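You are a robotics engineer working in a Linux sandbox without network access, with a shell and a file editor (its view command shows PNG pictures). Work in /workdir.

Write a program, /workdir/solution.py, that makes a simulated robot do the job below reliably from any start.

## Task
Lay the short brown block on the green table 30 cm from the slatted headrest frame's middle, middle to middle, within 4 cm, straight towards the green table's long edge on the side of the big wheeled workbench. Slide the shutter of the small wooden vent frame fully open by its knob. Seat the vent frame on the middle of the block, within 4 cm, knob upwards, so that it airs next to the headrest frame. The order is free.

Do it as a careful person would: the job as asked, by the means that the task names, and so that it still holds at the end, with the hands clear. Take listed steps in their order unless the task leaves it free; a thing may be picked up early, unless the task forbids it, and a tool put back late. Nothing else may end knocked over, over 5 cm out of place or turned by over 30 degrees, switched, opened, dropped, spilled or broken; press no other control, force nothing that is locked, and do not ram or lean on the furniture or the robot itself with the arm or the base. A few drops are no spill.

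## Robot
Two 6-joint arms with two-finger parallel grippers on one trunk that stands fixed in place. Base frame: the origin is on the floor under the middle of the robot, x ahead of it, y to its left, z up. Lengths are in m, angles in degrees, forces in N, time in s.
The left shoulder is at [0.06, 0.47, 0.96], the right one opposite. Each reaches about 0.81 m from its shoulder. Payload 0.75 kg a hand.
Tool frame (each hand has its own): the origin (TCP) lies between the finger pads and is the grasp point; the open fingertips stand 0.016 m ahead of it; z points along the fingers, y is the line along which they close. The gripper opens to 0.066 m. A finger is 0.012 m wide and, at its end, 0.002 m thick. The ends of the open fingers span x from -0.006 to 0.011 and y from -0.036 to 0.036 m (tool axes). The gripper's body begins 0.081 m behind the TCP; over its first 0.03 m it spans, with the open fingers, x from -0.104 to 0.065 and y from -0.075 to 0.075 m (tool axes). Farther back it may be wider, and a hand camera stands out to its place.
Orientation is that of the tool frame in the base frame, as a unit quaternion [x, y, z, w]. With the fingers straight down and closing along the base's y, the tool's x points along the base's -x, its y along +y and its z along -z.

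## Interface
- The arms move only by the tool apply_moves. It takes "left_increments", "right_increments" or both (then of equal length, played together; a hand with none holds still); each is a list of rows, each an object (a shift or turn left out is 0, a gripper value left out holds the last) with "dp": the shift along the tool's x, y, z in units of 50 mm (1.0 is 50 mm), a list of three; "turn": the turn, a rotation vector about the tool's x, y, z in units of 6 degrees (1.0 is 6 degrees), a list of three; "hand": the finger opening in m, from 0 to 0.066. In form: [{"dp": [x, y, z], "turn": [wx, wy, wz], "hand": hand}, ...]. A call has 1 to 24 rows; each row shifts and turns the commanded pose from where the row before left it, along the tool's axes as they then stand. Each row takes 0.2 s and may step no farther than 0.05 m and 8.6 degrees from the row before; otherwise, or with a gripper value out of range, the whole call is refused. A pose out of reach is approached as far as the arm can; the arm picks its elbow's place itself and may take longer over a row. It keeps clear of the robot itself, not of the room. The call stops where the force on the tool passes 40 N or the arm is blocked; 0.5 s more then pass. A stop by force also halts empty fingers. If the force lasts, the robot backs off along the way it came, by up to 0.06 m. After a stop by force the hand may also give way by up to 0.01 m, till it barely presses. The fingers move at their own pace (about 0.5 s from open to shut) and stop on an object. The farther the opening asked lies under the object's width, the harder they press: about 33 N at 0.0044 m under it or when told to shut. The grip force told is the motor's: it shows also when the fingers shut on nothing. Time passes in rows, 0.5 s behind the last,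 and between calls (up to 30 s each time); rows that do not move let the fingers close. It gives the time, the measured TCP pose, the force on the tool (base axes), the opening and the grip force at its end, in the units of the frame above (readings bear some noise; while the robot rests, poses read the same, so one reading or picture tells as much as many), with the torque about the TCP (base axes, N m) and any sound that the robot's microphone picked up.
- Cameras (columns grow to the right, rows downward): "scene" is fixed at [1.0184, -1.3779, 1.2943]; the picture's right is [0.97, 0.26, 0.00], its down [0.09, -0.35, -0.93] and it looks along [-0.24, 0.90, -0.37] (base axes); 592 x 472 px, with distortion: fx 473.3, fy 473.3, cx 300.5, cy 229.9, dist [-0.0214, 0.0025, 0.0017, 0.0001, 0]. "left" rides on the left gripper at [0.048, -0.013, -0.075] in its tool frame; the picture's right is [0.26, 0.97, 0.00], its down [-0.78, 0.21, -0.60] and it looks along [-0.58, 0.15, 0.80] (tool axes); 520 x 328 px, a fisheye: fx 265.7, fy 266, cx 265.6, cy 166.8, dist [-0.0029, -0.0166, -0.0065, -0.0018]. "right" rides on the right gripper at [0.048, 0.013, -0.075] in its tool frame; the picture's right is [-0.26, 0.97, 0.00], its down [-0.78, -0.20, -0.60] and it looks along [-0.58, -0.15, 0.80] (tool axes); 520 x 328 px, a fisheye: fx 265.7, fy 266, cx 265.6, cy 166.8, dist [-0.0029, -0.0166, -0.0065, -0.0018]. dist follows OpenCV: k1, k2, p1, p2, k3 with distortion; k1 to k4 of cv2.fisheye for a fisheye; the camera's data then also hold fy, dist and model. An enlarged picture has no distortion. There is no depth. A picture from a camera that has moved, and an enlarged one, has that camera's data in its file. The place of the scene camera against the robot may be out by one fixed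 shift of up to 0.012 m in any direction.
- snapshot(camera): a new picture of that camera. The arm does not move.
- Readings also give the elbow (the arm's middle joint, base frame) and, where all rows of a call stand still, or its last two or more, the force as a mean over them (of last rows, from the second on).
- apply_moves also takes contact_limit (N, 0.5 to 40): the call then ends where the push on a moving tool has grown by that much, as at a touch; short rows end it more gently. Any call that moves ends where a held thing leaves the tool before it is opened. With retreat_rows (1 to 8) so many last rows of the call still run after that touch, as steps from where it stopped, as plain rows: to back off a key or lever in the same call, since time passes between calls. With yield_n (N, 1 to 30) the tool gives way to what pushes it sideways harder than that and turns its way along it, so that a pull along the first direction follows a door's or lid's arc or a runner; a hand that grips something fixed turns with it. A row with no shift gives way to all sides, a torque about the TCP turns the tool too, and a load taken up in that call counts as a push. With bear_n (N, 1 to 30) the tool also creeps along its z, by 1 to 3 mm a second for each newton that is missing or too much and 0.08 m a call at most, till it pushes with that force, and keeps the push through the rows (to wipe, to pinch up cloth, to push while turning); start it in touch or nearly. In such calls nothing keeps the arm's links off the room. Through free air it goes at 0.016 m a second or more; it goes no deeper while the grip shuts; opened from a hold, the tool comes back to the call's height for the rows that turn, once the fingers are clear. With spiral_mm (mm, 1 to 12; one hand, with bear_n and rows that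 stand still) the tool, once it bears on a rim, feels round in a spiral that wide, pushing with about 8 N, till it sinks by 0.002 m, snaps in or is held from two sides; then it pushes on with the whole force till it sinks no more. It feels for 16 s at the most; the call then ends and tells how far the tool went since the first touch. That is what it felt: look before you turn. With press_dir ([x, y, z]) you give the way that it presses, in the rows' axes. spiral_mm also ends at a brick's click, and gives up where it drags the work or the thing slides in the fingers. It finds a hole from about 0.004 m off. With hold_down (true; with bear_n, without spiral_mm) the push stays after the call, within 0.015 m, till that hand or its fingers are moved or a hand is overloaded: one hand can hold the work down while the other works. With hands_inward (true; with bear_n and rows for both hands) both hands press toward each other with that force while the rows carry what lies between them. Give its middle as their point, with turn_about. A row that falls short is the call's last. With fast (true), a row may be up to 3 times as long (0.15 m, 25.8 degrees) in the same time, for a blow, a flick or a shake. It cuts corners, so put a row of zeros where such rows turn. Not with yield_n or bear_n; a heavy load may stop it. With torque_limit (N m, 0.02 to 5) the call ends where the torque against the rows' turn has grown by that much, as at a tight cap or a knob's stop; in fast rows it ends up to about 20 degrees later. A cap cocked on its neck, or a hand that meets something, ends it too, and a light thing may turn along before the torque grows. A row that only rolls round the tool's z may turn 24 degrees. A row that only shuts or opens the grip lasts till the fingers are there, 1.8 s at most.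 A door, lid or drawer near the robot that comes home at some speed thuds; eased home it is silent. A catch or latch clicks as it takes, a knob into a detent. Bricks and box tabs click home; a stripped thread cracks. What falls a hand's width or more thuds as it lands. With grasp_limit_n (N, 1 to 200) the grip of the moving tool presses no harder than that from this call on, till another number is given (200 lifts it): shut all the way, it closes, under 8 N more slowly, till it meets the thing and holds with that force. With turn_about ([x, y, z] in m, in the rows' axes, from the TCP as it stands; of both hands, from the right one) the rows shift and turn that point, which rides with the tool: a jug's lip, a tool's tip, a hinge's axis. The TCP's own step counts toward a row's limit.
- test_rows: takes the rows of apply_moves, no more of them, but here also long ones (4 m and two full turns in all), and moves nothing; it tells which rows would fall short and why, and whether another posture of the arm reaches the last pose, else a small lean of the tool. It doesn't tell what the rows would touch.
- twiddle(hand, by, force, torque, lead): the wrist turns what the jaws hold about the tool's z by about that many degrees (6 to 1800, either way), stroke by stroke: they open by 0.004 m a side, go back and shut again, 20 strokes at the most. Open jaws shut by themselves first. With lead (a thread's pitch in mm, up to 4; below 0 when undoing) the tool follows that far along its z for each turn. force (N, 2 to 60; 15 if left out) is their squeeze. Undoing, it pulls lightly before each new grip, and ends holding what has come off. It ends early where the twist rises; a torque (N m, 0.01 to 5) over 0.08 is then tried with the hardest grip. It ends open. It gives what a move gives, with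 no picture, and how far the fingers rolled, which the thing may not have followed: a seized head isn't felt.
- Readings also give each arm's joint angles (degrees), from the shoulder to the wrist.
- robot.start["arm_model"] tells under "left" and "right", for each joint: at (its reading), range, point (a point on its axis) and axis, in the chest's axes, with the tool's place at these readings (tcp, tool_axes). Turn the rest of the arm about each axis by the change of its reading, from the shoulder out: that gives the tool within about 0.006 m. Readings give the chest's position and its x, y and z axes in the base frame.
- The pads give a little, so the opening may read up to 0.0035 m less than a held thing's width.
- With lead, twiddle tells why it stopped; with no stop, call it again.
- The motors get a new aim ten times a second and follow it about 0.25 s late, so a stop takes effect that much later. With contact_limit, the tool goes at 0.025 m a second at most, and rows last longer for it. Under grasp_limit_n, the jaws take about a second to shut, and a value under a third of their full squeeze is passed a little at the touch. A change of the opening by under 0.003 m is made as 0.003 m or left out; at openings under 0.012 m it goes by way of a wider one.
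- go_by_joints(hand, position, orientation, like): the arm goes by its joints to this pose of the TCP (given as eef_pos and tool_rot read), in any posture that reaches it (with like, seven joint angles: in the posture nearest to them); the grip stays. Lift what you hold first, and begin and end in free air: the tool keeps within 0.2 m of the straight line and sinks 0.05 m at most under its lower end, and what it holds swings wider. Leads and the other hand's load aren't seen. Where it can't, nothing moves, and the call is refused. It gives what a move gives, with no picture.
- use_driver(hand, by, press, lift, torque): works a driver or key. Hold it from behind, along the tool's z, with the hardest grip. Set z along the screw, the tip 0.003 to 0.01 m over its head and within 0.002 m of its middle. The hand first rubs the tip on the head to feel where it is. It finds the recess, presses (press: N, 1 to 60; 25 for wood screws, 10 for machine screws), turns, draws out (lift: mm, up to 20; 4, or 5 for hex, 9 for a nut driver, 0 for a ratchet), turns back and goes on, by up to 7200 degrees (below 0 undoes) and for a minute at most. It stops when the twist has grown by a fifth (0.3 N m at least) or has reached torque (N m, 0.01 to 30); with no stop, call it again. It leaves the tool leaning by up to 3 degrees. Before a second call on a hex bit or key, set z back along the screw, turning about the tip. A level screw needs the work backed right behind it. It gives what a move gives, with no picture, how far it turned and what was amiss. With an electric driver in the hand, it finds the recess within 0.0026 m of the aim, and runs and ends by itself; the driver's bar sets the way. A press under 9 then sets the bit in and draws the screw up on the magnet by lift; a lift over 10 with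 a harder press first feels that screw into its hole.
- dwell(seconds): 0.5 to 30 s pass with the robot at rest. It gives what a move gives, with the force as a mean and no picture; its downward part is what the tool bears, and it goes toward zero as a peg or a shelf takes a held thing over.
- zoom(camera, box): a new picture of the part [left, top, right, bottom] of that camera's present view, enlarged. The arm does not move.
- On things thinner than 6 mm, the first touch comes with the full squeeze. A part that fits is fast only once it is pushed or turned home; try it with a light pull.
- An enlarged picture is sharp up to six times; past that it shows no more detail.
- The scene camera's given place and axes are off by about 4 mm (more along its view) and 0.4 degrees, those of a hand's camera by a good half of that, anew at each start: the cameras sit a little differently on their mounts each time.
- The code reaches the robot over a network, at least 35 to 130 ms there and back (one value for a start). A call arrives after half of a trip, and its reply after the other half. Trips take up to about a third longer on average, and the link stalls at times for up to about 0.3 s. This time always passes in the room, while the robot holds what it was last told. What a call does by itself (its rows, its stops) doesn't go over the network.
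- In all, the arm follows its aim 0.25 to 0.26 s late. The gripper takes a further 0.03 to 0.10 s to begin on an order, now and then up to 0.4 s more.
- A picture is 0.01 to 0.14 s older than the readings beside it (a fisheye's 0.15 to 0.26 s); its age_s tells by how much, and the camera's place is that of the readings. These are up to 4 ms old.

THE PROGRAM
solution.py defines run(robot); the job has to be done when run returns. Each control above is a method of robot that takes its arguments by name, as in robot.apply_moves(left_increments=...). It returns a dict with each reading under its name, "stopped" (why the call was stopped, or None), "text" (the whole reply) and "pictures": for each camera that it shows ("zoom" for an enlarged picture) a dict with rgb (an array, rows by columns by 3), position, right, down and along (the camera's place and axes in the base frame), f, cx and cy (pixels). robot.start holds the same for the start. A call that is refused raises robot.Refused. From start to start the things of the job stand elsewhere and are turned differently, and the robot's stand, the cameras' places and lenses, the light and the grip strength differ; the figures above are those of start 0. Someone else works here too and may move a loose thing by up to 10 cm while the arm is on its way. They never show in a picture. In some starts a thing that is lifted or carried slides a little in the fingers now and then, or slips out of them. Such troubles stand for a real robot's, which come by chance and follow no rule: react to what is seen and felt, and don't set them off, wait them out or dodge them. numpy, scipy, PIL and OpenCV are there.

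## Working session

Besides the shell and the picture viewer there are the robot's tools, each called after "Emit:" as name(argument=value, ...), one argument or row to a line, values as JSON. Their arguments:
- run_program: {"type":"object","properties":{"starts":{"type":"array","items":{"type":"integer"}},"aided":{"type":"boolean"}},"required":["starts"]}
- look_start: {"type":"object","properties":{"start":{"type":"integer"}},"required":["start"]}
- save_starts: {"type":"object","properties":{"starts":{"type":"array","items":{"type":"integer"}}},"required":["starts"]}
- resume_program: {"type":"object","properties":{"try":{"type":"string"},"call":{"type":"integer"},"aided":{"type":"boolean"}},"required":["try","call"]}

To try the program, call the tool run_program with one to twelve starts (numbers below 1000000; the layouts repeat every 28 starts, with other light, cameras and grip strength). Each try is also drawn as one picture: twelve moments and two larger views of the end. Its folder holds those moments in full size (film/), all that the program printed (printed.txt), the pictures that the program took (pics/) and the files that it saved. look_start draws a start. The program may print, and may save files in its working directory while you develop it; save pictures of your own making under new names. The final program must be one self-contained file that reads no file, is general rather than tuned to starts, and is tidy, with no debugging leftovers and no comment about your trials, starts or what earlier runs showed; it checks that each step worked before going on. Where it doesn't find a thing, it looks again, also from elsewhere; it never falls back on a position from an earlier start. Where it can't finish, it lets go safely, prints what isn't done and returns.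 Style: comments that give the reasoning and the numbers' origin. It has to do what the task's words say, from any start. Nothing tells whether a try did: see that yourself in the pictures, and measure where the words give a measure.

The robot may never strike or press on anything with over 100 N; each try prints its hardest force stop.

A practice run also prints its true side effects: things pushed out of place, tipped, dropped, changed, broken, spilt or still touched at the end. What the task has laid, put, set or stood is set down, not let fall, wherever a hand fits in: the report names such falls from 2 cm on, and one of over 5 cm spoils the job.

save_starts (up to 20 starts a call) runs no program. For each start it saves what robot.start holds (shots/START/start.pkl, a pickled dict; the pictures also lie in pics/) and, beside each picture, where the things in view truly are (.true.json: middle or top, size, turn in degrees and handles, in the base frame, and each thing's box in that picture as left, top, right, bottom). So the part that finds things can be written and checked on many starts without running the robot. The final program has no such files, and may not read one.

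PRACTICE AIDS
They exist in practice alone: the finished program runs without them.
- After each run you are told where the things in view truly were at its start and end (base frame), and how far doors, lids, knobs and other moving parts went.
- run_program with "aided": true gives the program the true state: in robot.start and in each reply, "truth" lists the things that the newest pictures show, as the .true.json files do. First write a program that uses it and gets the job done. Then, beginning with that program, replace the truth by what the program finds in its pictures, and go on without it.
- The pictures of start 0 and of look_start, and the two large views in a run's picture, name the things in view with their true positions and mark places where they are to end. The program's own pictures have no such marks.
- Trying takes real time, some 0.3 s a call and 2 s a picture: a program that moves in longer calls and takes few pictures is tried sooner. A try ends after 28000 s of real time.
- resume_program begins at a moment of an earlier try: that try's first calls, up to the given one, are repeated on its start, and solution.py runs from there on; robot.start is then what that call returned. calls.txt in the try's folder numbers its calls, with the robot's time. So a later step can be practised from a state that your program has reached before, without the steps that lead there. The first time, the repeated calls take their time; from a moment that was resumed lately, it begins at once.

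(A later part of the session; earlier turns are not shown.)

```bash
cd /workdir && cat build.sh && wc -l parts/*.py && ls dev runs | head -100 && cat dev/fault_drop.py
```

```text
#!/bin/bash
# ./build.sh [dev]
cd /workdir; cat parts/*.py > solution.py
[ "$1" = dev ] && cat dev/tail.py >> solution.py
python3 -c "import ast;ast.parse(open('solution.py').read())" && wc -l solution.py
    8 parts/00_head.py
  188 parts/10_geometry.py
  262 parts/20_vision.py
   31 parts/25_scene.py
  189 parts/30_arm.py
  182 parts/35_plan.py
  255 parts/40_sight.py
  345 parts/50_job.py
 1460 total
dev:
a.txt
b.txt
cams.py
col.py
collect_old.py
common.py
ed.py
exlib.py
fault_drop.py
fing.py
fits.py
kin.py
lag.py
lag2.py
lg.sh
lib.py
mont.py
mont2.py
ortho.py
parts_013
parts_017
r1.txt
sim.sh
summ.py
t1.py
t10.py
t2.py
t3.py
t4.py
t5.py
t6.py
t7.py
t8.py
t9.py
tail.py
toolerr.pkl
v1.py
v2.py
v3.py
v4.py
v5.py
ventfit.py

runs:
003_start2
004_start15
005_start19
006_start0
007_start0
008_start0
008_start5
009_start0
009_start13
009_start20
009_start4
009_start5
009_start8
010_start0
011_start19
012_start0
012_start19
012_start2
012_start5
013_start1
013_start19
013_start2
013_start20
013_start21
013_start3
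014_start15
014_start2
014_start22
014_start27
014_start4
014_start6
015_start10
015_start11
015_start12
015_start13
015_start14
015_start16
015_start17
015_start18
015_start23
015_start7
015_start8
015_start9
016_start24
016_start25
016_start26
016_start28
016_start29
016_start30
016_start31
016_start33
016_start43
016_start47
016_start48
016_start49
# dev only: let go of the vent once, part way over the block, to practise the recovery
_hp, _F = Job.held_pose, {"done": False}
def _held(self, arm, thing, held):
    out = _hp(self, arm, thing, held)
    if thing.name == "vent" and not _F["done"]:
        pose = arm.tool * out
        room = clearance(obstacles_of([self.thing("block")]), lying(pose.pos, pose.yaw)(sole_points("vent")))[0]
        if room < -0.005:
            _F["done"] = True; print("TEST: letting go at", apart(pose.pos, self.goal))
            arm.fingers(0.05); arm.move(arm.tool.shifted(0.035 * UP)); arm.fingers(0.0); arm.settle = lambda *a: (delattr(arm, "settle"), False)[1]
    return out
Job.held_pose = _held
```

```bash
cd /workdir && cat parts/00_head.py parts/10_geometry.py parts/20_vision.py
```

```text
"""Lay the block 30 cm beside the headrest, open the vent and seat it on the block."""
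from collections import namedtuple
from functools import partial
from itertools import islice, product

import cv2
import numpy as np
from scipy.spatial.transform import Rotation

# ---------------------------------------------------------------- geometry

TABLE_Z = 0.70      # height of the table's top
UP = np.array([0.0, 0.0, 1.0])


def unit(v):
    return v / np.linalg.norm(v, axis=-1, keepdims=True)


def wrap(angle, period=360.0):
    return (angle + period / 2) % period - period / 2


def heading(yaw):
    """The level unit vector at this many degrees from the base's x."""
    return np.array([np.cos(np.radians(yaw)), np.sin(np.radians(yaw)), 0.0])


def bearing(v):
    return np.degrees(np.arctan2(v[..., 1], v[..., 0]))


def turn(axes, angles):
    return Rotation.from_euler(axes, angles, degrees=True).as_matrix()


def turn_vector(rot):
    """A rotation matrix as a rotation vector in degrees."""
    return Rotation.from_matrix(rot).as_rotvec(degrees=True)


def turn_by(vector):
    return Rotation.from_rotvec(vector, degrees=True).as_matrix()


class Pose:
    """A place and a rotation, or an array of them. a * b chains them and
    a(points) maps points."""

    def __init__(self, pos=(0, 0, 0), rot=np.eye(3)):
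        self.pos, self.rot = np.array(pos, float), np.array(rot, float)

    def __getitem__(self, index):
        return Pose(self.pos[index], self.rot[index])

    def __mul__(self, other):
        return Pose(self(other.pos), self.rot @ other.rot)

    def __call__(self, points):
        return np.einsum("...ij,...j->...i", self.rot, points) + self.pos

    def inverse(self):
        back = np.swapaxes(self.rot, -1, -2)
        return Pose(-Pose(rot=back)(self.pos), back)

    def shifted(self, by):
        return Pose(self.pos + by, self.rot)

    def toward(self, other, share):
        return Pose(self.pos + share * (other.pos - self.pos),
                    turn_by(share * turn_vector(other.rot @ self.rot.T)) @ self.rot)

    def error_to(self, other):
        """The shift and the turn (degrees) that lead to the other pose, in base axes."""
        return np.concatenate([other.pos - self.pos, turn_vector(other.rot @ self.rot.T)])

    @property
    def yaw(self):
        return bearing(self.rot[..., 0])

    @property
    def tilt(self):
        return np.degrees(np.arccos(np.clip(self.rot[2, 2], -1, 1)))


def stacked(poses):
    return Pose([pose.pos for pose in poses], [pose.rot for pose in poses])


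def steps_between(a, b, shift, angle):
    """Evenly spaced poses after a, up to b, at most `shift` m and `angle` degrees apart."""
    count = int(np.ceil(max(np.linalg.norm(b.pos - a.pos) / shift,
                            np.linalg.norm(turn_vector(a.rot.T @ b.rot)) / angle, 1)))
    return [a.toward(b, (k + 1) / count) for k in range(count)]


def along(route, shift, angle):
    """A route's poses, with steps between them."""
    return route[:1] + [pose for a, b in zip(route, route[1:]) for pose in steps_between(a, b, shift, angle)]


def lying(xy, yaw, z=TABLE_Z):
    return Pose([xy[0], xy[1], z], turn("z", yaw))


def apart(a, b):
    """The level distance between two points."""
    return float(np.hypot(a[0] - b[0], a[1] - b[1]))


# -------------------------------------------------------------- the things
# Each thing is a set of boxes in its own frame, whose origin is the middle of
# its underside and whose x is its long axis. Sizes are those of the workpieces.

WOOD, WHITE, GROUND = 0, 1, 2
SIZE = {"block": (0.20, 0.06, 0.025), "vent": (0.26, 0.12, 0.028),
        "headrest": (0.30, 0.20, 0.044)}
BLOCK_TOP = TABLE_Z + SIZE["block"][2]
TRAVEL = 0.115          # the shutter slides this far along the vent's x
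SHUTTER_TOP = 0.022
KNOB_HEIGHT = 0.026
KNOB_WIDTH = 0.022
SHUTTER_BOX = 0         # the shutter's number among the vent's boxes


def knob_x(slide):
    return slide - TRAVEL / 2


def boxes_of(name, slide=0.0):
    """Rows of (x0, x1, y0, y1, z0, z1, material, rounding of the edges)."""
    if name == "block":
        rows = [(-0.1, 0.1, -0.03, 0.03, 0, 0.025, WOOD, 0.002)]
    elif name == "headrest":
        rows = [(-0.15, -0.12, -0.1, 0.1, 0, 0.044, WOOD, 0.003),
                (0.12, 0.15, -0.1, 0.1, 0, 0.044, WOOD, 0.003),
                (-0.12, 0.12, -0.1, 0.1, 0.004, 0.040, WOOD, 0.003)]
    elif name == "boards":      # all three, from the middle of their ends; see find_boards
        rows = [(0, 0.94, -0.21, 0.21, 0, 0.03, WHITE, 0)]
    elif name == "chest":       # the robot's bar and the arms' feet, from the base frame's origin
        rows = [(-0.18, 0.18, -0.61, 0.61, 0.78, 0.84, GROUND, 0),
                (-0.01, 0.13, 0.40, 0.54, 0.84, 1.02, GROUND, 0),
                (-0.01, 0.13, -0.54, -0.40, 0.84, 1.02, GROUND, 0)]
    else:
        k = knob_x(slide)
        rows = [(k - 0.06, k + 0.06, -0.0425, 0.0425, 0.012, SHUTTER_TOP, WOOD, 0.002),
                (-0.13, 0.13, 0.044, 0.06, 0.012, 0.028, WOOD, 0.002),      # rails
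                (-0.13, 0.13, -0.06, -0.044, 0.012, 0.028, WOOD, 0.002),
                (-0.13, 0.13, 0.04, 0.06, 0, 0.012, WHITE, 0.002),          # frame
                (-0.13, 0.13, -0.06, -0.04, 0, 0.012, WHITE, 0.002),
                (-0.13, -0.11, -0.06, 0.06, 0, 0.012, WHITE, 0.002),
                (0.0, 0.13, -0.06, 0.06, 0, 0.012, WHITE, 0.002),           # closed half
                (k - 0.01, k + 0.01, -0.01, 0.01, SHUTTER_TOP, SHUTTER_TOP + KNOB_HEIGHT, WOOD, 0.01)]
    return np.array(rows, float)


def first_hit(boxes, origin, directions):
    """The number of the box that each ray meets first, -1 for none."""
    d = np.where(np.abs(directions) < 1e-9, 1e-9, directions)[..., None, :]
    t0, t1 = (boxes[:, 0:6:2] - origin) / d, (boxes[:, 1:6:2] - origin) / d
    near, far = np.minimum(t0, t1).max(-1), np.maximum(t0, t1).min(-1)
    near[(near > far) | (far < 0)] = np.inf
    return np.where(np.isfinite(near.min(-1)), near.argmin(-1), -1)


def material_of(boxes, hit):
    return np.where(hit < 0, GROUND, boxes[hit, 6]).astype(int)


class Thing:
    """A thing as it was seen: its pose, the shutter's slide, the share of its
    outline that the picture bore out, and the share that was in view."""

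    def __init__(self, name, pose, slide=0.0, support=0.0, shown=0.0):
        self.name, self.pose, self.slide = name, pose, slide
        self.support, self.shown = support, shown
        self.doubt = 0.004      # how far its outline may lie from where it is thought to

    def at(self, pose):
        return Thing(self.name, pose, self.slide, self.support, self.shown)

    @property
    def boxes(self):
        return boxes_of(self.name, self.slide)

    @property
    def quality(self):
        """From 0.75 up the picture bears it out; false fits stay under 0.65.
        A glimpse counts for less."""
        return self.support * min(1.0, self.shown / 0.55)

    def corners(self):
        x, y, z = SIZE[self.name]
        return self.pose([(a * x / 2, b * y / 2, c * z)
                          for c in (0, 1) for a, b in ((-1, -1), (1, -1), (1, 1), (-1, 1))])


# ---------------------------------------------------------------- pictures

def chroma(rgb):
    """log(R/G) and log(G/B): they tell the materials apart in light and shade."""
    level = np.log(rgb + 4.0)
    return np.stack([level[..., 0] - level[..., 1], level[..., 1] - level[..., 2]], -1)


# Chroma of wood, white paint and the green top against neutral grey.
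CHROMA = np.array([[0.19, 0.14], [0.0, 0.0], [0.0, 0.20]])


class View:
    """A picture and its camera. `camera` replaces the camera's given pose."""

    def __init__(self, picture, camera=None):
        axes = np.array([picture["right"], picture["down"], picture["along"]], float).T
        self.camera = camera or Pose(picture["position"], Rotation.from_matrix(axes).as_matrix())
        self.focal = np.array([picture["f"], picture.get("fy", picture["f"])], float)
        self.centre = np.array([picture["cx"], picture["cy"]], float)
        self.model, self.dist = picture.get("model"), picture.get("dist")
        self.rgb = cv2.GaussianBlur(np.asarray(picture["rgb"], np.float32), (0, 0), 0.7)
        self.size = np.array(self.rgb.shape[1::-1])
        # The robot is dark grey; wood is coloured even in the shade.
        soft = cv2.GaussianBlur(self.rgb, (0, 0), 1.0)
        bright = soft.max(-1)
        grey = soft[..., 0] - soft[..., 2] < 0.22 * bright + 5
        dark = ((bright < 0.42 * np.percentile(bright, 75)) & grey).astype(np.uint8)
        self.robot = cv2.morphologyEx(dark, cv2.MORPH_OPEN, np.ones((7, 7), np.uint8))
        self.clear = 1.0 - cv2.dilate(self.robot, np.ones((5, 5), np.uint8)).astype(np.float32)

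    def project(self, points):
        q = self.camera.inverse()(points)
        if self.model == "fisheye":
            r = np.maximum(np.hypot(q[..., 0], q[..., 1]), 1e-9)
            t = np.arctan2(r, q[..., 2])
            scale = t * np.polyval([*self.dist[3::-1], 1.0], t * t) / r
            xy, valid = q[..., :2] * scale[..., None], t < 1.3
        else:
            xy = q[..., :2] / np.maximum(q[..., 2:], 1e-6)
            r2 = (xy ** 2).sum(-1)
            valid = (q[..., 2] > 0) & (r2 < 4)
            if self.dist is not None and len(self.dist) == 5:
                k1, k2, p1, p2, k3 = self.dist
                x, y, gain = xy[..., 0], xy[..., 1], np.polyval([k3, k2, k1, 1.0], r2)
                xy = np.stack([x * gain + 2 * p1 * x * y + p2 * (r2 + 2 * x * x),
                               y * gain + 2 * p2 * x * y + p1 * (r2 + 2 * y * y)], -1)
        return np.where(valid[..., None], xy * self.focal + self.centre, -1e4)

    def sample(self, pixels):
        """The colours at a grid of pixels, and whether the view there is clear."""
        grid = pixels.astype(np.float32)
        return (cv2.remap(self.rgb, grid, None, cv2.INTER_LINEAR),
                cv2.remap(self.clear, grid, None, cv2.INTER_LINEAR) > 0.99)

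    def plan(self, middle, reach, z, step):
        """The level square round `middle` at height z, as seen from above:
        its points, colours and clear places."""
        ticks = np.arange(-round(reach / step), round(reach / step) + 1) * step
        x, y = np.meshgrid(middle[0] + ticks, middle[1] + ticks, indexing="ij")
        points = np.stack([x, y, np.full_like(x, z)], -1)
        return (points, *self.sample(self.project(points)))


def woodiness(rgb, bias=0.0):
    """+1 on wood, -1 elsewhere. The measure reads 0.1 and more on the wood, 0 on
    white and less on the top, its tan stains included; `bias` is a colour cast."""
    ab = chroma(rgb)
    return np.tanh((ab[..., 0] - 0.5 * ab[..., 1] - 0.045 - bias) / 0.03)


def covered(others, eye, points):
    """Whether the rays from `eye` through the points meet or graze any of the other things."""
    hit = np.zeros(points.shape[:-1], bool)
    for other in others:
        local, boxes = other.pose.inverse(), other.boxes[:, :6] + other.doubt * np.array([-1, 1] * 3)
        hit |= first_hit(boxes, local(eye), local(points) - local(eye)) >= 0
    return hit


def rough_matches(view, guess, reach, yaws, slides, others=()):
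    """Slide a thing's pattern of wood over a plan view, up to `reach` from the guess.
    Yields the thing at the places that match, best first. What is hidden, or
    belongs to the things `others`, counts neither way."""
    name, middle, eye = guess.name, guess.pose.pos, view.camera.pos
    step, top = 0.004, middle[2] + SIZE[name][2]
    half = round((np.hypot(*SIZE[name][:2]) / 2 + 0.07) / step) * step  # with room for the flanks
    points, rgb, clear = view.plan(middle, reach + half, top, step)
    clear &= ~covered(others, eye, points)
    maps = [(woodiness(rgb, bias) * clear).astype(np.float32) for bias in (-0.025, 0.0, 0.025)]
    stencil = view.plan(middle, half, top, step)[0]
    kinds, scores = [(yaw, slide) for yaw in yaws for slide in slides], []
    for yaw, slide in kinds:
        local, boxes = lying(middle, yaw, middle[2]).inverse(), boxes_of(name, slide)
        material = material_of(boxes, first_hit(boxes, local(eye), local(stencil) - local(eye)))
        wood = material == WOOD
        rim = (cv2.dilate((material != GROUND).astype(np.uint8), np.ones((9, 9))) > 0) & ~wood
        pattern = (wood / (2 * wood.sum() + 1) - rim / (2 * rim.sum() + 1)).astype(np.float32)
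        scores.append(np.max([cv2.matchTemplate(m, pattern, cv2.TM_CCORR) for m in maps], 0))
    score, kind = np.max(scores, 0), np.argmax(scores, 0)
    places = points[len(stencil) // 2:, len(stencil) // 2:][:len(score), :len(score)]
    while score.max() > 0.2:        # a perfect match scores 1, a plain surface 0
        best = np.unravel_index(score.argmax(), score.shape)
        yaw, slide = kinds[kind[best]]
        yield Thing(name, lying(places[best], yaw, middle[2]), slide, score[best])
        score[np.linalg.norm(places - places[best], axis=-1) < 0.1] = 0


def outline(thing, eye, spacing=0.004):
    """Points, in the thing's frame, at which one material ends against another
    as seen from `eye`. With them: the outward normals, the edges' directions,
    the materials inside and outside, and whether they ride on the shutter."""
    boxes, eye = thing.boxes, thing.pose.inverse()(eye)
    parts = []
    for number, box in enumerate(boxes):
        low, high, rounding = box[0:6:2], box[1:6:2], box[7]
        if rounding > 0.005:        # the knob is round and only hides things
            continue
        for along in range(3):
            a, b = (along + 1) % 3, (along + 2) % 3
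            for sign_a, sign_b in ((-1, -1), (-1, 1), (1, -1), (1, 1)):
                corner, outward = np.zeros(3), np.zeros(3)
                corner[a], corner[b] = (low, high)[sign_a > 0][a], (low, high)[sign_b > 0][b]
                outward[a], outward[b] = sign_a, sign_b
                facing = (eye - corner) * outward > 0
                if facing[a] == facing[b]:
                    continue
                count = max(int((high[along] - low[along]) / spacing), 1)
                points = np.tile(corner - rounding * outward, (count, 1))
                points[:, along] = np.linspace(low[along], high[along], count + 2)[1:-1]
                tangent = np.tile(np.eye(3)[along], (count, 1))
                normal = unit(np.cross(tangent, points - eye))
                normal *= np.sign(normal @ outward)[:, None]
                parts.append((points + rounding * normal, normal, tangent, np.full(count, number)))
    points, normal, tangent, number = (np.concatenate(column) for column in zip(*parts))
    inner = first_hit(boxes, eye, points - 0.002 * normal - eye)
    outside = material_of(boxes, first_hit(boxes, eye, points + 0.002 * normal - eye))
    inside = material_of(boxes, inner)
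    keep = (inner == number) & (inside != outside) & ~((inside == WHITE) & (outside == WOOD))
    rides = (number == SHUTTER_BOX) & (thing.name == "vent")
    return [column[keep] for column in (points, normal, tangent, inside, outside, rides)]


def profiles(view, points, normal, tangent, reach):
    """The colours across edges, `reach` pixels either way. Returns the edges'
    pixels, their normals in the picture, the colours and the clear places."""
    pixel = view.project(points)
    along = unit(view.project(points + 1e-4 * tangent) - pixel + 1e-9)
    across = np.stack([-along[:, 1], along[:, 0]], -1)
    across *= np.sign(((view.project(points + 1e-4 * normal) - pixel) * across).sum(-1))[:, None]
    line = pixel[:, None] + np.arange(-reach, reach + 1)[:, None] * across[:, None]
    strips = [view.sample(line + k * along[:, None]) for k in (-1.5, 0, 1.5)]
    return pixel, across, np.mean([s[0] for s in strips], 0), np.all([s[1] for s in strips], 0)


def peak(values):
    """The place of each row's greatest value, between the samples, from the row's middle."""
    rows, best = np.arange(len(values)), values[:, 1:-1].argmax(1) + 1
    before, at, after = (values[rows, best + k] for k in (-1, 0, 1))
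    fine = np.clip(0.5 * (before - after) / np.minimum(before - 2 * at + after, -1e-9), -0.5, 0.5)
    return best + fine - values.shape[1] // 2, best


def find_edges(view, points, normal, tangent, inside, outside, reach):
    """Seek each outline point's edge along its normal. Returns the pixels, the
    normals, the edges' offsets, their strength (0 to 1) and which are in view."""
    pixel, across, rgb, clear = profiles(view, points, normal, tangent, reach + 4)
    change = CHROMA[outside] - CHROMA[inside]
    level = (chroma(rgb) * change[:, None]).sum(-1) / (change ** 2).sum(-1)[:, None]
    n = 2 * reach + 1
    window = [slice(k, k + n) for k in range(9)]
    step = (sum(level[:, w] for w in window[6:]) - sum(level[:, w] for w in window[:3])) / 3
    free = np.all([clear[:, w] for w in window], 0)
    strength = np.clip(step / 0.6, 0, 1) * free
    # Chroma tells which edge is meant; the sharper change of colour tells where it is.
    sharp = np.linalg.norm(rgb[:, window[5]] - rgb[:, window[3]], axis=-1) / 60
    slope = np.clip(level[:, window[5]] - level[:, window[3]], 0, None) / 0.4
    nearness = np.exp(-0.5 * (np.arange(-reach, reach + 1) / reach) ** 2)
    offset, best = peak(strength * (0.5 + np.tanh(sharp) + np.tanh(slope)) * nearness)
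    return pixel, across, offset, strength[np.arange(len(best)), best], free[:, reach]


def solve_offsets(pixels_at, pixel, across, offset, weight, prior, spread, tolerance):
    """The change of parameters that moves the points onto their edges: robust
    least squares, with each parameter held to `prior` by its `spread`."""
    steps = np.diag(spread * 1e-3)
    jacobian = np.stack([((pixels_at(s) - pixel) * across).sum(-1) * 1e3 for s in steps], -1)
    jacobian[np.abs(jacobian).max(1) > 1e5] = 0     # points that leave the lens's field
    change = np.zeros(len(spread))
    for scale in tolerance * np.array([4, 2, 1, 1, 1]):
        w = weight / (1 + ((offset - jacobian @ change) / scale) ** 2) ** 2
        # Neighbouring points err alike: together they count like points 3 px uncertain.
        w = w / max(3.0, tolerance) ** 2
        change = np.linalg.solve(jacobian.T @ (w[:, None] * jacobian) + np.eye(len(spread)),
                                 jacobian.T @ (w * offset) + prior / spread)
    return change * spread


def fit(view, start, pivot, lean, rise, others=()):
    """Fit a thing's outline to the picture's edges, beginning at `start`.
    It may shift and turn freely on its plane, seem to lean about `pivot` by
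    some `lean` degrees, and lie higher or lower by some `rise`."""
    spread = np.array([0.03, 0.03, rise, lean, lean, 10.0, 0.02])

    def placed(p):
        level = Pose(start.pose.pos + p[:3], turn("z", p[5]) @ start.pose.rot)
        rot = turn_by([p[3], p[4], 0])
        return Thing(start.name, Pose(pivot - rot @ pivot, rot) * level,
                     float(np.clip(start.slide + p[6], -0.005, TRAVEL + 0.005)))

    params, thing = np.zeros(7), placed(np.zeros(7))
    scale = view.focal[0] / np.linalg.norm(start.pose.pos - view.camera.pos)
    for reach in (0.014, 0.008, 0.004, 0.003, 0.002):
        points, normal, tangent, inside, outside, rides = outline(thing, view.camera.pos)
        rot, span = thing.pose.rot, int(np.clip(reach * scale, 3, 40))
        pixel, across, offset, strength, shown = find_edges(
            view, thing.pose(points), normal @ rot.T, tangent @ rot.T, inside, outside, span)
        shown &= ~covered(others, view.camera.pos, thing.pose(points))
        weight = shown * np.where(strength > 0.4, strength, 0) * np.where(inside == WHITE, 0.4, 1)
        params = params + solve_offsets(
            lambda d: view.project(placed(params + d).pose(points + np.outer(rides, [d[6], 0, 0]))),
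            pixel, across, offset, weight, -params, spread, max(span / 5, 1.0))
        thing = placed(params)
    borne = shown & (strength > 0.4) & (np.abs(offset) < max(1.5, 0.0012 * scale))
    thing.support, thing.shown = borne.sum() / max(shown.sum(), 1), shown.mean()
    return thing


def finger_outline(gap):
    """Points on the fingertips' outline in the tool frame, with outward normals
    and directions: each tip's end and the two long edges that meet it."""
    near, far = np.array([0.0089, 0.0003, 0.0164]), np.array([-0.0008, 0.0, 0.0155])
    inner, outer = np.array([-0.355, 0.096, -1.0]), np.array([0.185, 0.484, -1.0])
    share = np.linspace(0.15, 0.85, 8)[:, None]
    points = np.vstack([near + share * (far - near), far + 0.035 * share * inner,
                        near + 0.035 * share * outer]) + [0, gap / 2, 0]
    normal = np.repeat([[0.0, -1, 0], [0, -1, 0], [1, 0, 0]], len(share), 0)
    tangent = unit(np.repeat([far - near, inner, outer], len(share), 0))
    return [np.vstack([column, column * [1, -1, 1]]) for column in (points, normal, tangent)]


def fit_mount(picture, tool, gap):
    """The pose of a hand's camera in its tool frame. The given one is out by some
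    2.5 mm, too much for a grasp with 3 mm to spare, so it is fitted to the fingers."""
    view, (points, normal, tangent) = View(picture), finger_outline(gap)
    given, spread = tool.inverse() * view.camera, np.array([0.0025] * 3 + [0.25] * 3)

    def mounted(p):
        view.camera = Pose(given.pos + p[:3], turn_by(p[3:]) @ given.rot)
        return view

    params = np.zeros(6)
    for reach in (24, 16, 10, 6, 4, 3, 3):
        pixel, across, rgb, _ = profiles(mounted(params), points, normal, tangent, reach + 2)
        level = np.log(rgb.max(-1) + 30)
        step = (level[:, 3:-1] - level[:, 1:-3]) * (rgb.max(-1)[:, :-4] < 80)
        offset, best = peak(step)
        weight = 9.0 * (step[np.arange(len(best)), best] > 0.15)    # these edges are good to 1 px
        params = params + solve_offsets(lambda d: mounted(params + d).project(points), pixel,
                                        across, offset, weight, -params, spread, max(reach / 4, 0.7))
    return mounted(params).camera
```

```bash
cd /workdir && cat parts/25_scene.py parts/30_arm.py parts/35_plan.py
```

```text
def find_boards(view):
    """The frame of the three white boards: the middle of their ends by the work
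    area, and x along them and the table. None if they don't show. They are
    0.075 m wide, 0.163 m apart and far bluer than the top."""
    step, length = 0.008, 0.6
    points, rgb, clear = view.plan((0.45, 0.0), 1.0 + length, TABLE_Z + 0.028, step)
    blue = np.log(rgb[..., 2] + 10)
    weight = clear.astype(np.float32)
    local_mean = cv2.GaussianBlur(blue * weight, (0, 0), 10) / (cv2.GaussianBlur(weight, (0, 0), 10) + 1e-3)
    pale = np.tanh((blue - local_mean) / 0.2) * weight
    stencil = view.plan((0.0, 0.0), length, 0.0, step)[0]
    places = points[len(stencil) // 2:, len(stencil) // 2:]

    def match(yaw):
        x, y, _ = np.moveaxis(stencil @ turn("z", yaw), -1, 0)
        tops = (np.abs(wrap(y, 0.163)) < 0.0375) & (np.abs(y) < 0.24)
        stripes = np.where(tops, 1.0, -0.7) * (np.abs(y) < 0.26)
        # The stripes must also end there: 0.1 m before them counts against.
        pattern = stripes * np.select([x < -0.1, x < 0, x < 0.54], [0, -1.5, 1], 0)
        score = cv2.matchTemplate(pale, (pattern / np.abs(pattern).sum()).astype(np.float32), cv2.TM_CCORR)
        # The other ends are 0.9 m farther off, out of the arms' reach.
        ends = places[:len(score), :len(score)]
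        score[(ends - [0.45, 0, 0]) @ heading(yaw) < -0.25] = 0
        best = np.unravel_index(score.argmax(), score.shape)
        return float(score[best]), yaw, tuple(ends[best])

    score, yaw, middle = max(map(match, np.arange(0, 360, 6)))
    score, yaw, middle = max(map(match, yaw + np.arange(-4, 4.1, 0.5)))
    return lying(middle, yaw) if score > 0.15 else None


# ---------------------------------------------------------------- the arms
# Lengths and ranges are those of robot.start["arm_model"]. The six joints turn
# about z, y, y, z, y, z in this order, and the last three meet in the wrist.

SHOULDER = {"left": np.array([0.06, 0.47, 0.96]), "right": np.array([0.06, -0.47, 0.96])}
UPPER_ARM, FOREARM, HAND_LENGTH = np.array([0.06, 0.0, 0.3]), 0.3, 0.2
OPEN = 0.066
# The lowest and highest angles that are planned with: short of the joints' stops,
# of a straight elbow and of a straight wrist, with room for corrections.
LIMITS = np.array([[-135, -80, 32, -120, 14, -160], [135, 67, 168, 120, 118, 160]])
EASY = np.array([[-90, -40, 65, -45, 32, -80], [90, 45, 145, 45, 95, 80]])
REST = np.array([0.0, -25, 95, 0, 85, 0])   # high up, clear of the other arm and of the view
# How far the joints' readings (degrees) and the scene camera's view (m) are commonly out.
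BIAS_SPREAD, OFFSET_SPREAD = np.array([1.0, 1.0, 1.3, 3.0, 2.0, 3.5]), 0.01


def joints_for(side, pos, rot):
    """The joint angles for tool poses (arrays of any shape). Out of reach,
    the elbow is straight, which is at 11 degrees."""
    wrist = pos - HAND_LENGTH * rot[..., 2] - SHOULDER[side]
    out, upper = np.hypot(wrist[..., 0], wrist[..., 1]), np.linalg.norm(UPPER_ARM)
    bend = np.arccos(np.clip(((wrist ** 2).sum(-1) - upper ** 2 - FOREARM ** 2)
                             / (2 * upper * FOREARM), -1, 1))
    swing = np.arctan2(wrist[..., 1], wrist[..., 0])
    lean = (np.arctan2(out, wrist[..., 2])
            - np.arctan2(FOREARM * np.sin(bend), upper + FOREARM * np.cos(bend)))
    forearm = Rotation.from_euler("ZY", np.stack([swing, lean + bend], -1).reshape(-1, 2))
    rest = forearm.inv().as_matrix().reshape(swing.shape + (3, 3)) @ rot
    crank = np.arctan2(UPPER_ARM[0], UPPER_ARM[2])
    return np.degrees(np.stack([swing, lean - crank, bend + crank,
                                np.arctan2(rest[..., 1, 2], rest[..., 0, 2]),
                                np.arccos(np.clip(rest[..., 2, 2], -1, 1)),
                                np.arctan2(rest[..., 2, 1], -rest[..., 2, 0])], -1))


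def tool_for(side, joints):
    forearm = turn("ZY", [joints[0], joints[1] + joints[2]])
    rot = forearm @ turn("ZYZ", joints[3:])
    return Pose(SHOULDER[side] + turn("ZY", joints[:2]) @ UPPER_ARM
                + FOREARM * forearm[:, 2] + HAND_LENGTH * rot[:, 2], rot)


def hand_rot(yaw, tilt):
    """Fingers down and closing across the heading `yaw`, their tips swung
    forward along that heading by `tilt`."""
    return turn("ZY", np.stack([yaw, 180 - tilt], -1).reshape(-1, 2)).reshape(np.shape(yaw) + (3, 3))


def slack(joints):
    """Degrees by which friction keeps each joint behind its command, as measured
    in free moves, less a fifth so that making up for it doesn't overshoot. The
    shoulder's grows with the load of the outstretched arm."""
    return np.array([0.13, 0.5 + 0.25 * np.sin(np.radians(max(joints[1], 0))), 0.32, 0.08, 0.18, 0.08])


class Arm:
    """One arm. It takes and tells tool poses in the frame in which the scene camera
    sees things. Each joint's reading is out by its `bias` and that camera by `offset`.
    Both are learnt whenever the hand's camera sees a thing that the scene camera saw."""

    def __init__(self, robot, side):
        self.robot, self.side = robot, side
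        self.bias, self.offset = np.zeros(6), np.zeros(3)
        self.failures = []      # the postures of grips that didn't work
        self.note(robot.start)
        self.anchor()
        self.mount = fit_mount(robot.start["pictures"][side], self.read, self.gap)

    def note(self, reply):
        self.read = Pose(reply[f"{self.side}_eef_pos"],
                         Rotation.from_quat(reply[f"{self.side}_tool_rot"]).as_matrix())
        self.joints = joints_for(self.side, self.read.pos, self.read.rot)
        self.gap, self.push = reply[f"{self.side}_finger_gap"], reply[f"{self.side}_force"][2]

    def anchor(self):
        """At the start and after a stop, the command lies where the tool is.
        `aim` is where the joints were last meant to be, `sense` the way they last went."""
        self.command, self.aim, self.sense = self.joints, self.joints, np.zeros(6)

    def tool_at(self, joints):
        return tool_for(self.side, joints + self.bias).shifted(self.offset)

    @property
    def tool(self):
        return self.tool_at(self.joints)

    def joints_at(self, target):
        return joints_for(self.side, target.pos - self.offset, target.rot) - self.bias

    def learn(self, seen):
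        """Change bias and offset as little as it takes for the tool to be where it was seen."""
        for _ in range(3):
            effects = [self.tool.error_to(self.tool_at(self.joints + 0.01 * change)) / 0.01
                       for change in np.diag(BIAS_SPREAD)] + list(OFFSET_SPREAD * np.eye(6)[:3])
            shares = np.linalg.lstsq(np.transpose(effects), self.tool.error_to(seen), rcond=None)[0]
            self.bias = self.bias + shares[:6] * BIAS_SPREAD
            self.offset = self.offset + shares[6:] * OFFSET_SPREAD

    def strain(self, targets, give=0.0):
        """0 for an easy posture, 1 more for each joint at its limit, and infinite where one lies
        beyond that by more than `give`. Failures in a like posture add to it, so another is tried."""
        joints = self.joints_at(targets)
        over = np.maximum(((joints[..., None, :] - EASY) / (LIMITS - EASY)).max(-2), 0)
        failures = sum(np.abs(joints - failure).max(-1) < 15 for failure in self.failures)
        return np.where(over.max(-1) > 1 + give, np.inf, (over ** 2).sum(-1) + 0.5 * failures ** 2)

    def view(self):
        picture = self.robot.snapshot(camera=self.side)["pictures"][self.side]
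        return View(picture, self.tool * self.mount)

    def play(self, rows):
        """Run rows, 24 to a call. False if the arm was stopped."""
        for first in range(0, len(rows), 24):
            reply = self.robot.apply_moves(**{f"{self.side}_increments": rows[first:first + 24]})
            self.note(reply)
            if reply["stopped"]:
                self.anchor()
                return False
        return True

    def follow(self, path, hand=None, pressing=False):
        """Take the joints along a path. The command leads each joint by its slack and by
        what it was last found to trail. False if the arm is stopped or stays far behind."""
        lead = self.command - self.aim - slack(self.aim) * self.sense
        last, mark, rows = tool_for(self.side, self.command), self.aim, []
        for joints in path:
            moved = np.abs(joints - mark) > 0.03
            self.sense = np.where(moved, np.sign(joints - mark), self.sense)
            mark = np.where(moved, joints, mark)
            self.command = joints + lead + slack(joints) * self.sense
            for pose in steps_between(last, tool_for(self.side, self.command), 0.048, 8.0):
                step, last = last.inverse() * pose, pose
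                rows.append({"dp": (step.pos / 0.05).tolist(), "turn": (turn_vector(step.rot) / 6).tolist()})
        if hand is not None:
            rows[0]["hand"] = hand
        if not self.play(rows + [{"dp": [0, 0, 0]}]):       # a still row lets the arm come to rest
            return False
        # Free, it trails by 15 mm at most. What a touch or a limit holds back is no trailing.
        short = np.linalg.norm(tool_for(self.side, path[-1]).pos - self.read.pos) > 0.03
        self.aim = path[-1] if pressing or short else self.joints
        return not short

    def move(self, *targets, step=0.02, pressing=False):
        """Go through the targets in straight lines, `step` m in each 0.2 s."""
        path = along([self.tool_at(self.aim), *targets], step, 200 * step)[1:]
        return self.follow([self.joints_at(pose) for pose in path], pressing=pressing)

    def swing(self, joints, hand=None):
        """Go by the joints, well above the table: that passes no awkward posture."""
        count = int(np.abs(joints - self.aim).max() / 5) + 1
        return self.follow(list(np.linspace(self.aim, joints, count + 1)[1:]), hand)

    def settle(self, target, tolerance, step=0.02):
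        """Move, then make up what is missing. False if the arm is stopped or can't get there."""
        for _ in range(4):
            error = self.tool.error_to(target)
            if np.linalg.norm(error[:3]) < tolerance and np.linalg.norm(error[3:]) < 1.2:
                break
            if not self.move(target, step=step):
                return False
        return np.linalg.norm(self.tool.pos - target.pos) < 0.012

    def go_to_rest(self):
        if np.abs(self.joints - REST).max() > 8 and not self.swing(REST, OPEN):
            rest = tool_for(self.side, REST)    # the robot's own way there needs no reckoning of ours
            self.note(self.robot.go_by_joints(hand=self.side, position=rest.pos.tolist(),
                                              orientation=Rotation.from_matrix(rest.rot).as_quat().tolist()))
            self.anchor()

    def bear_down(self, start, deepest, lag, force, drift=0.0, below=np.inf):
        """Lower the hand from `start` in steps of 3 mm, each with a share `drift` of a side step,
        till it stays `lag` behind its aim or the push has grown by `force`. A stretched arm
        gives 1 mm for a newton or less and feels little; a folded one takes 4 N for that.
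        Friction holds it back too, so a lag counts only once the tool is `below` that height.
        Returns how far below `start` the aim then is."""
        pushes, heights = [], [self.tool.pos[2]]
        for depth in np.arange(0.003, deepest + 1e-4, 0.003):
            going = self.move(start.shifted(depth * (drift - UP)), step=0.006, pressing=True)
            pushes.append(max(self.push, 3.0))      # going down, friction alone reads 3 N or more
            heights.append(self.tool.pos[2])
            held_back = start.pos[2] - depth + lag < heights[-1] < below and abs(heights[-2] - heights[-1]) < 0.0015
            if not going or held_back or pushes[-1] - min(pushes) > force:
                break
        return depth

    def fingers(self, opening):
        self.play([{"hand": opening}, {"dp": [0, 0, 0]}, {"dp": [0, 0, 0]}])


# ---------------------------------------------------------------- planning

HAND_POINTS = np.array(     # on the open fingers, the gripper's body and the wrist, in the tool frame
    [(0.004, y, 0.016) for y in (-0.036, 0.036)]
    + list(product((-0.012, 0.016), (-0.047, 0.047), (-0.008,)))
    + list(product((-0.025, 0.025), (-0.065, 0.065), (-0.045,)))
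    + list(product(np.linspace(-0.104, 0.065, 5), np.linspace(-0.075, 0.075, 4), (-0.081, -0.125)))
    + list(product((-0.04, 0.04), (-0.04, 0.04), (-0.2,))))
CLEAR = 0.028   # this far above their grip the fingertips are just clear of block or knob
LIFT = 0.015    # things are carried this far above what they pass, so a slip does no harm

# Where the fingertips can press on a thing to drag it: the block's top, the vent's rails.
DRAG_POINTS = {"block": list(product((-0.085, -0.04, 0, 0.04, 0.085), (-0.018, 0, 0.018), (0.025,))),
               "vent": list(product((-0.11, -0.055, 0, 0.055, 0.11), (-0.052, 0.052), (0.028,)))}

# `tool` gives the tool's pose for a pose of the thing; `route` holds the thing's poses.
Plan = namedtuple("Plan", "arm tool drags route")


def obstacles_of(things):
    """Boxes to keep clear of, each as its middle's pose and its half sizes."""
    found = []
    for thing in things:
        low, high = thing.boxes[:, 0:6:2], thing.boxes[:, 1:6:2]
        if thing.name != "chest":       # one box round it all, well down into the table
            low, high = [low.min(0) - 0.05 * UP], [high.max(0)]
        found += [(thing.pose * Pose((a + b) / 2), (b - a) / 2) for a, b in zip(low, high)]
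    return found


def clearance(obstacles, points):
    """How far each set of points stays from each obstacle; below 0 inside it."""
    gaps = []
    for pose, half in obstacles:
        beyond = np.abs(pose.inverse()(points)) - half
        # Beside or inside a box only the level distance counts, so that depth is measured sideways.
        gaps.append(np.where(beyond[..., 2] > 0, beyond.max(-1), beyond[..., :2].max(-1)).min(-1))
    return np.stack(gaps, -1)


def raised(tools, height):
    """Tool poses this far above their grips. They go straight up till the tips are clear
    of the thing, then back along the fingers, so that the camera keeps it in view."""
    return tools.shifted(height * UP - max(height - CLEAR, 0) * tools.rot[..., 2] * [1, 1, 0])


def sole_points(name):
    """Points every 2 cm round a thing's underside and along its middle."""
    x, y = SIZE[name][0] / 2, SIZE[name][1] / 2
    return np.array([(a, b, 0.0) for a in np.linspace(-x, x, round(100 * x) + 1)
                     for b in np.linspace(-y, y, round(100 * y) + 1 if abs(a) == x else 3)])


def routes(start, end):
    """Ways between two poses: straight, then turning early or late and with a detour."""
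    yield [start, end]
    span = (end.pos - start.pos) * [1, 1, 0]
    for aside, share in product((0, 0.06, -0.06, 0.12, -0.12), (0.5, 0, 1)):
        middle = start.pos + span / 2 + aside * unit(np.cross(UP, span) + 1e-9)
        yield [start, Pose(middle, start.toward(end, share).rot), end]


class Carrying:
    """Finds the easiest way to carry one thing somewhere, past the obstacles.
    Costs are on the scale of Arm.strain."""
    drags = False

    def __init__(self, arms, thing, obstacles):
        self.arms, self.thing, self.obstacles = arms, thing, obstacles
        self.sole = sole_points(thing.name)
        grips, costs = zip(*self.ways_to_hold())
        self.grips, self.grip_costs = stacked(grips), np.array(costs)

    def ways_to_hold(self):
        """Tool poses in the thing's frame, and their costs. Tilting the hand adds
        reach; past 42 degrees its body would touch the thing."""
        def grip(yaw, tilt, x, floor):
            """The pads' middle is over `x`, the fingers' ends 3.5 mm above `floor`."""
            rot = hand_rot(yaw, tilt)
            ends, pads = Pose(rot=rot)([[-0.002, 0, 0.016], [0.010, 0, 0.016]]), rot @ [0.003, 0, 0.004]
            return Pose([x - pads[0], -pads[1], floor + 0.0035 - ends[:, 2].min()], rot)

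        tilts = (-24, -12, 0, 12, 22, 30, 36, 41)
        if self.thing.name == "vent":   # by the knob; pads that lie along the vent bear its weight best
            return [(grip(yaw, tilt, knob_x(self.thing.slide), SHUTTER_TOP),
                     (tilt / 56) ** 2 + 0.35 * heading(yaw)[1] ** 2)
                    for yaw, tilt in product(range(0, 360, 30), tilts)]
        return [(grip(yaw, tilt, x, 0.0), (tilt / 64) ** 2 + (x / 0.035) ** 2)
                for yaw, tilt, x in product((0, 180), tilts, (-0.036, -0.018, 0, 0.018, 0.036))]

    def tools(self, arm, grips, poses):
        return poses * grips

    def moving_costs(self, distance, turning):
        return distance + (turning / 100) ** 2

    def routes(self, end):
        return routes(self.thing.pose, end)

    def efforts(self, spots):
        """The effort of holding the thing at the spots, by arm, spot and grip."""
        return np.array([arm.strain(self.tools(arm, self.grips, spots[:, None]))
                         for arm in self.arms]) + self.grip_costs

    def room(self, poses):
        """The thing's clearances at the poses. It goes round things, never over them."""
        points = poses[:, None](self.sole)
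        low, high = points * [1, 1, 0] + TABLE_Z * UP, points + (SIZE[self.thing.name][2] + LIFT) * UP
        return clearance(self.obstacles, np.concatenate([low, high], 1))

    def can_follow(self, plan, poses, least):
        """Whether the hand gets through the thing's poses, and away upwards from each."""
        tools = plan.tool(poses)
        return ((clearance(self.obstacles, tools[:, None](HAND_POINTS)) >= least).all()
                and np.isfinite(plan.arm.strain(tools) + plan.arm.strain(raised(tools, 0.1), 0.1)).all())

    def plan(self, arm, grip, route):
        return Plan(self.arms[arm], partial(self.tools, self.arms[arm], self.grips[grip]), self.drags, route)

    def best(self, spots, costs):
        """The cheapest plan to one of the spots, given each spot's own cost, and what it costs."""
        start = stacked([self.thing.pose])
        crowding = np.maximum(1 - self.room(spots) / 0.04, 0).max(-1)
        costs = (costs + np.where(crowding > 0.75, np.inf, 2 * crowding ** 2) + self.moving_costs(
            np.linalg.norm(spots.pos - start.pos, axis=-1), np.abs(wrap(spots.yaw - start.yaw))))
        least = np.minimum(self.room(start)[0] - 0.003, 0.01)       # it may begin close to something
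        taking = self.efforts(start)
        for arm, _, grip in np.argwhere(np.isfinite(taking)):
            if not self.can_follow(self.plan(arm, grip, None), start, least):
                taking[arm, 0, grip] = np.inf
        total, clear = taking + self.efforts(spots) + costs[:, None], {}
        for index in np.argsort(total, axis=None)[:5000]:
            arm, spot, grip = np.unravel_index(index, total.shape)
            if total[arm, spot, grip] == np.inf or len(clear) > 300:    # this bounds the time taken
                break
            plan = self.plan(arm, grip, None)
            if not self.can_follow(plan, spots[[spot]], least):
                continue
            if spot not in clear:
                stepped = [(route, stacked(along(route, 0.025, 10))) for route in self.routes(spots[spot])]
                clear[spot] = [(route, poses) for route, poses in stepped if (self.room(poses) >= least).all()]
            for route, poses in clear[spot]:
                if self.can_follow(plan, poses, least):
                    return total[arm, spot, grip], plan._replace(route=route)
        return np.inf, None

    def onward(self, stops, goals, costs):
        """The cost of carrying the thing on from each stop to the best of the goals."""
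        arriving = (self.efforts(goals) + costs[:, None]).min(1, keepdims=True)
        return (self.efforts(stops) + arriving).min((0, 2))

    def sliding(self):
        """The easiest plan for drawing the vent's knob to the open end, and a little beyond."""
        route = [self.thing.pose, self.thing.pose * Pose([TRAVEL - self.thing.slide + 0.015, 0, 0])]
        total = self.efforts(stacked(route)).sum(1)
        plans = (self.plan(*np.unravel_index(index, total.shape), route) for index in np.argsort(total, axis=None))
        return next((plan for plan in plans if self.can_follow(plan, stacked(along(route, 0.03, 10)), 0.008)), None)


class Dragging(Carrying):
    """A thing too far off to be gripped is drawn nearer by the shut fingertips on its top."""
    drags = True

    def ways_to_hold(self):
        return [(Pose(point), 0.75 + (point[0] / 0.1) ** 2 + (point[1] / 0.03) ** 2)
                for point in DRAG_POINTS[self.thing.name]]

    def tools(self, arm, grips, poses):
        """The fingers point away from the shoulder, tilted as is easiest at that reach."""
        tips = poses(grips.pos)
        out = tips - SHOULDER[arm.side] - arm.offset
        tilt = np.interp(np.hypot(out[..., 0], out[..., 1]), (0.35, 0.55, 0.64, 0.69, 0.72), (0, 18, 29, 38, 50))
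        rot = hand_rot(bearing(out), tilt)
        return Pose(tips - rot @ [0.009, 0, 0.016], rot)

    def moving_costs(self, distance, turning):
        return 12 * distance

    def routes(self, end):
        return [[self.thing.pose, end]]
```

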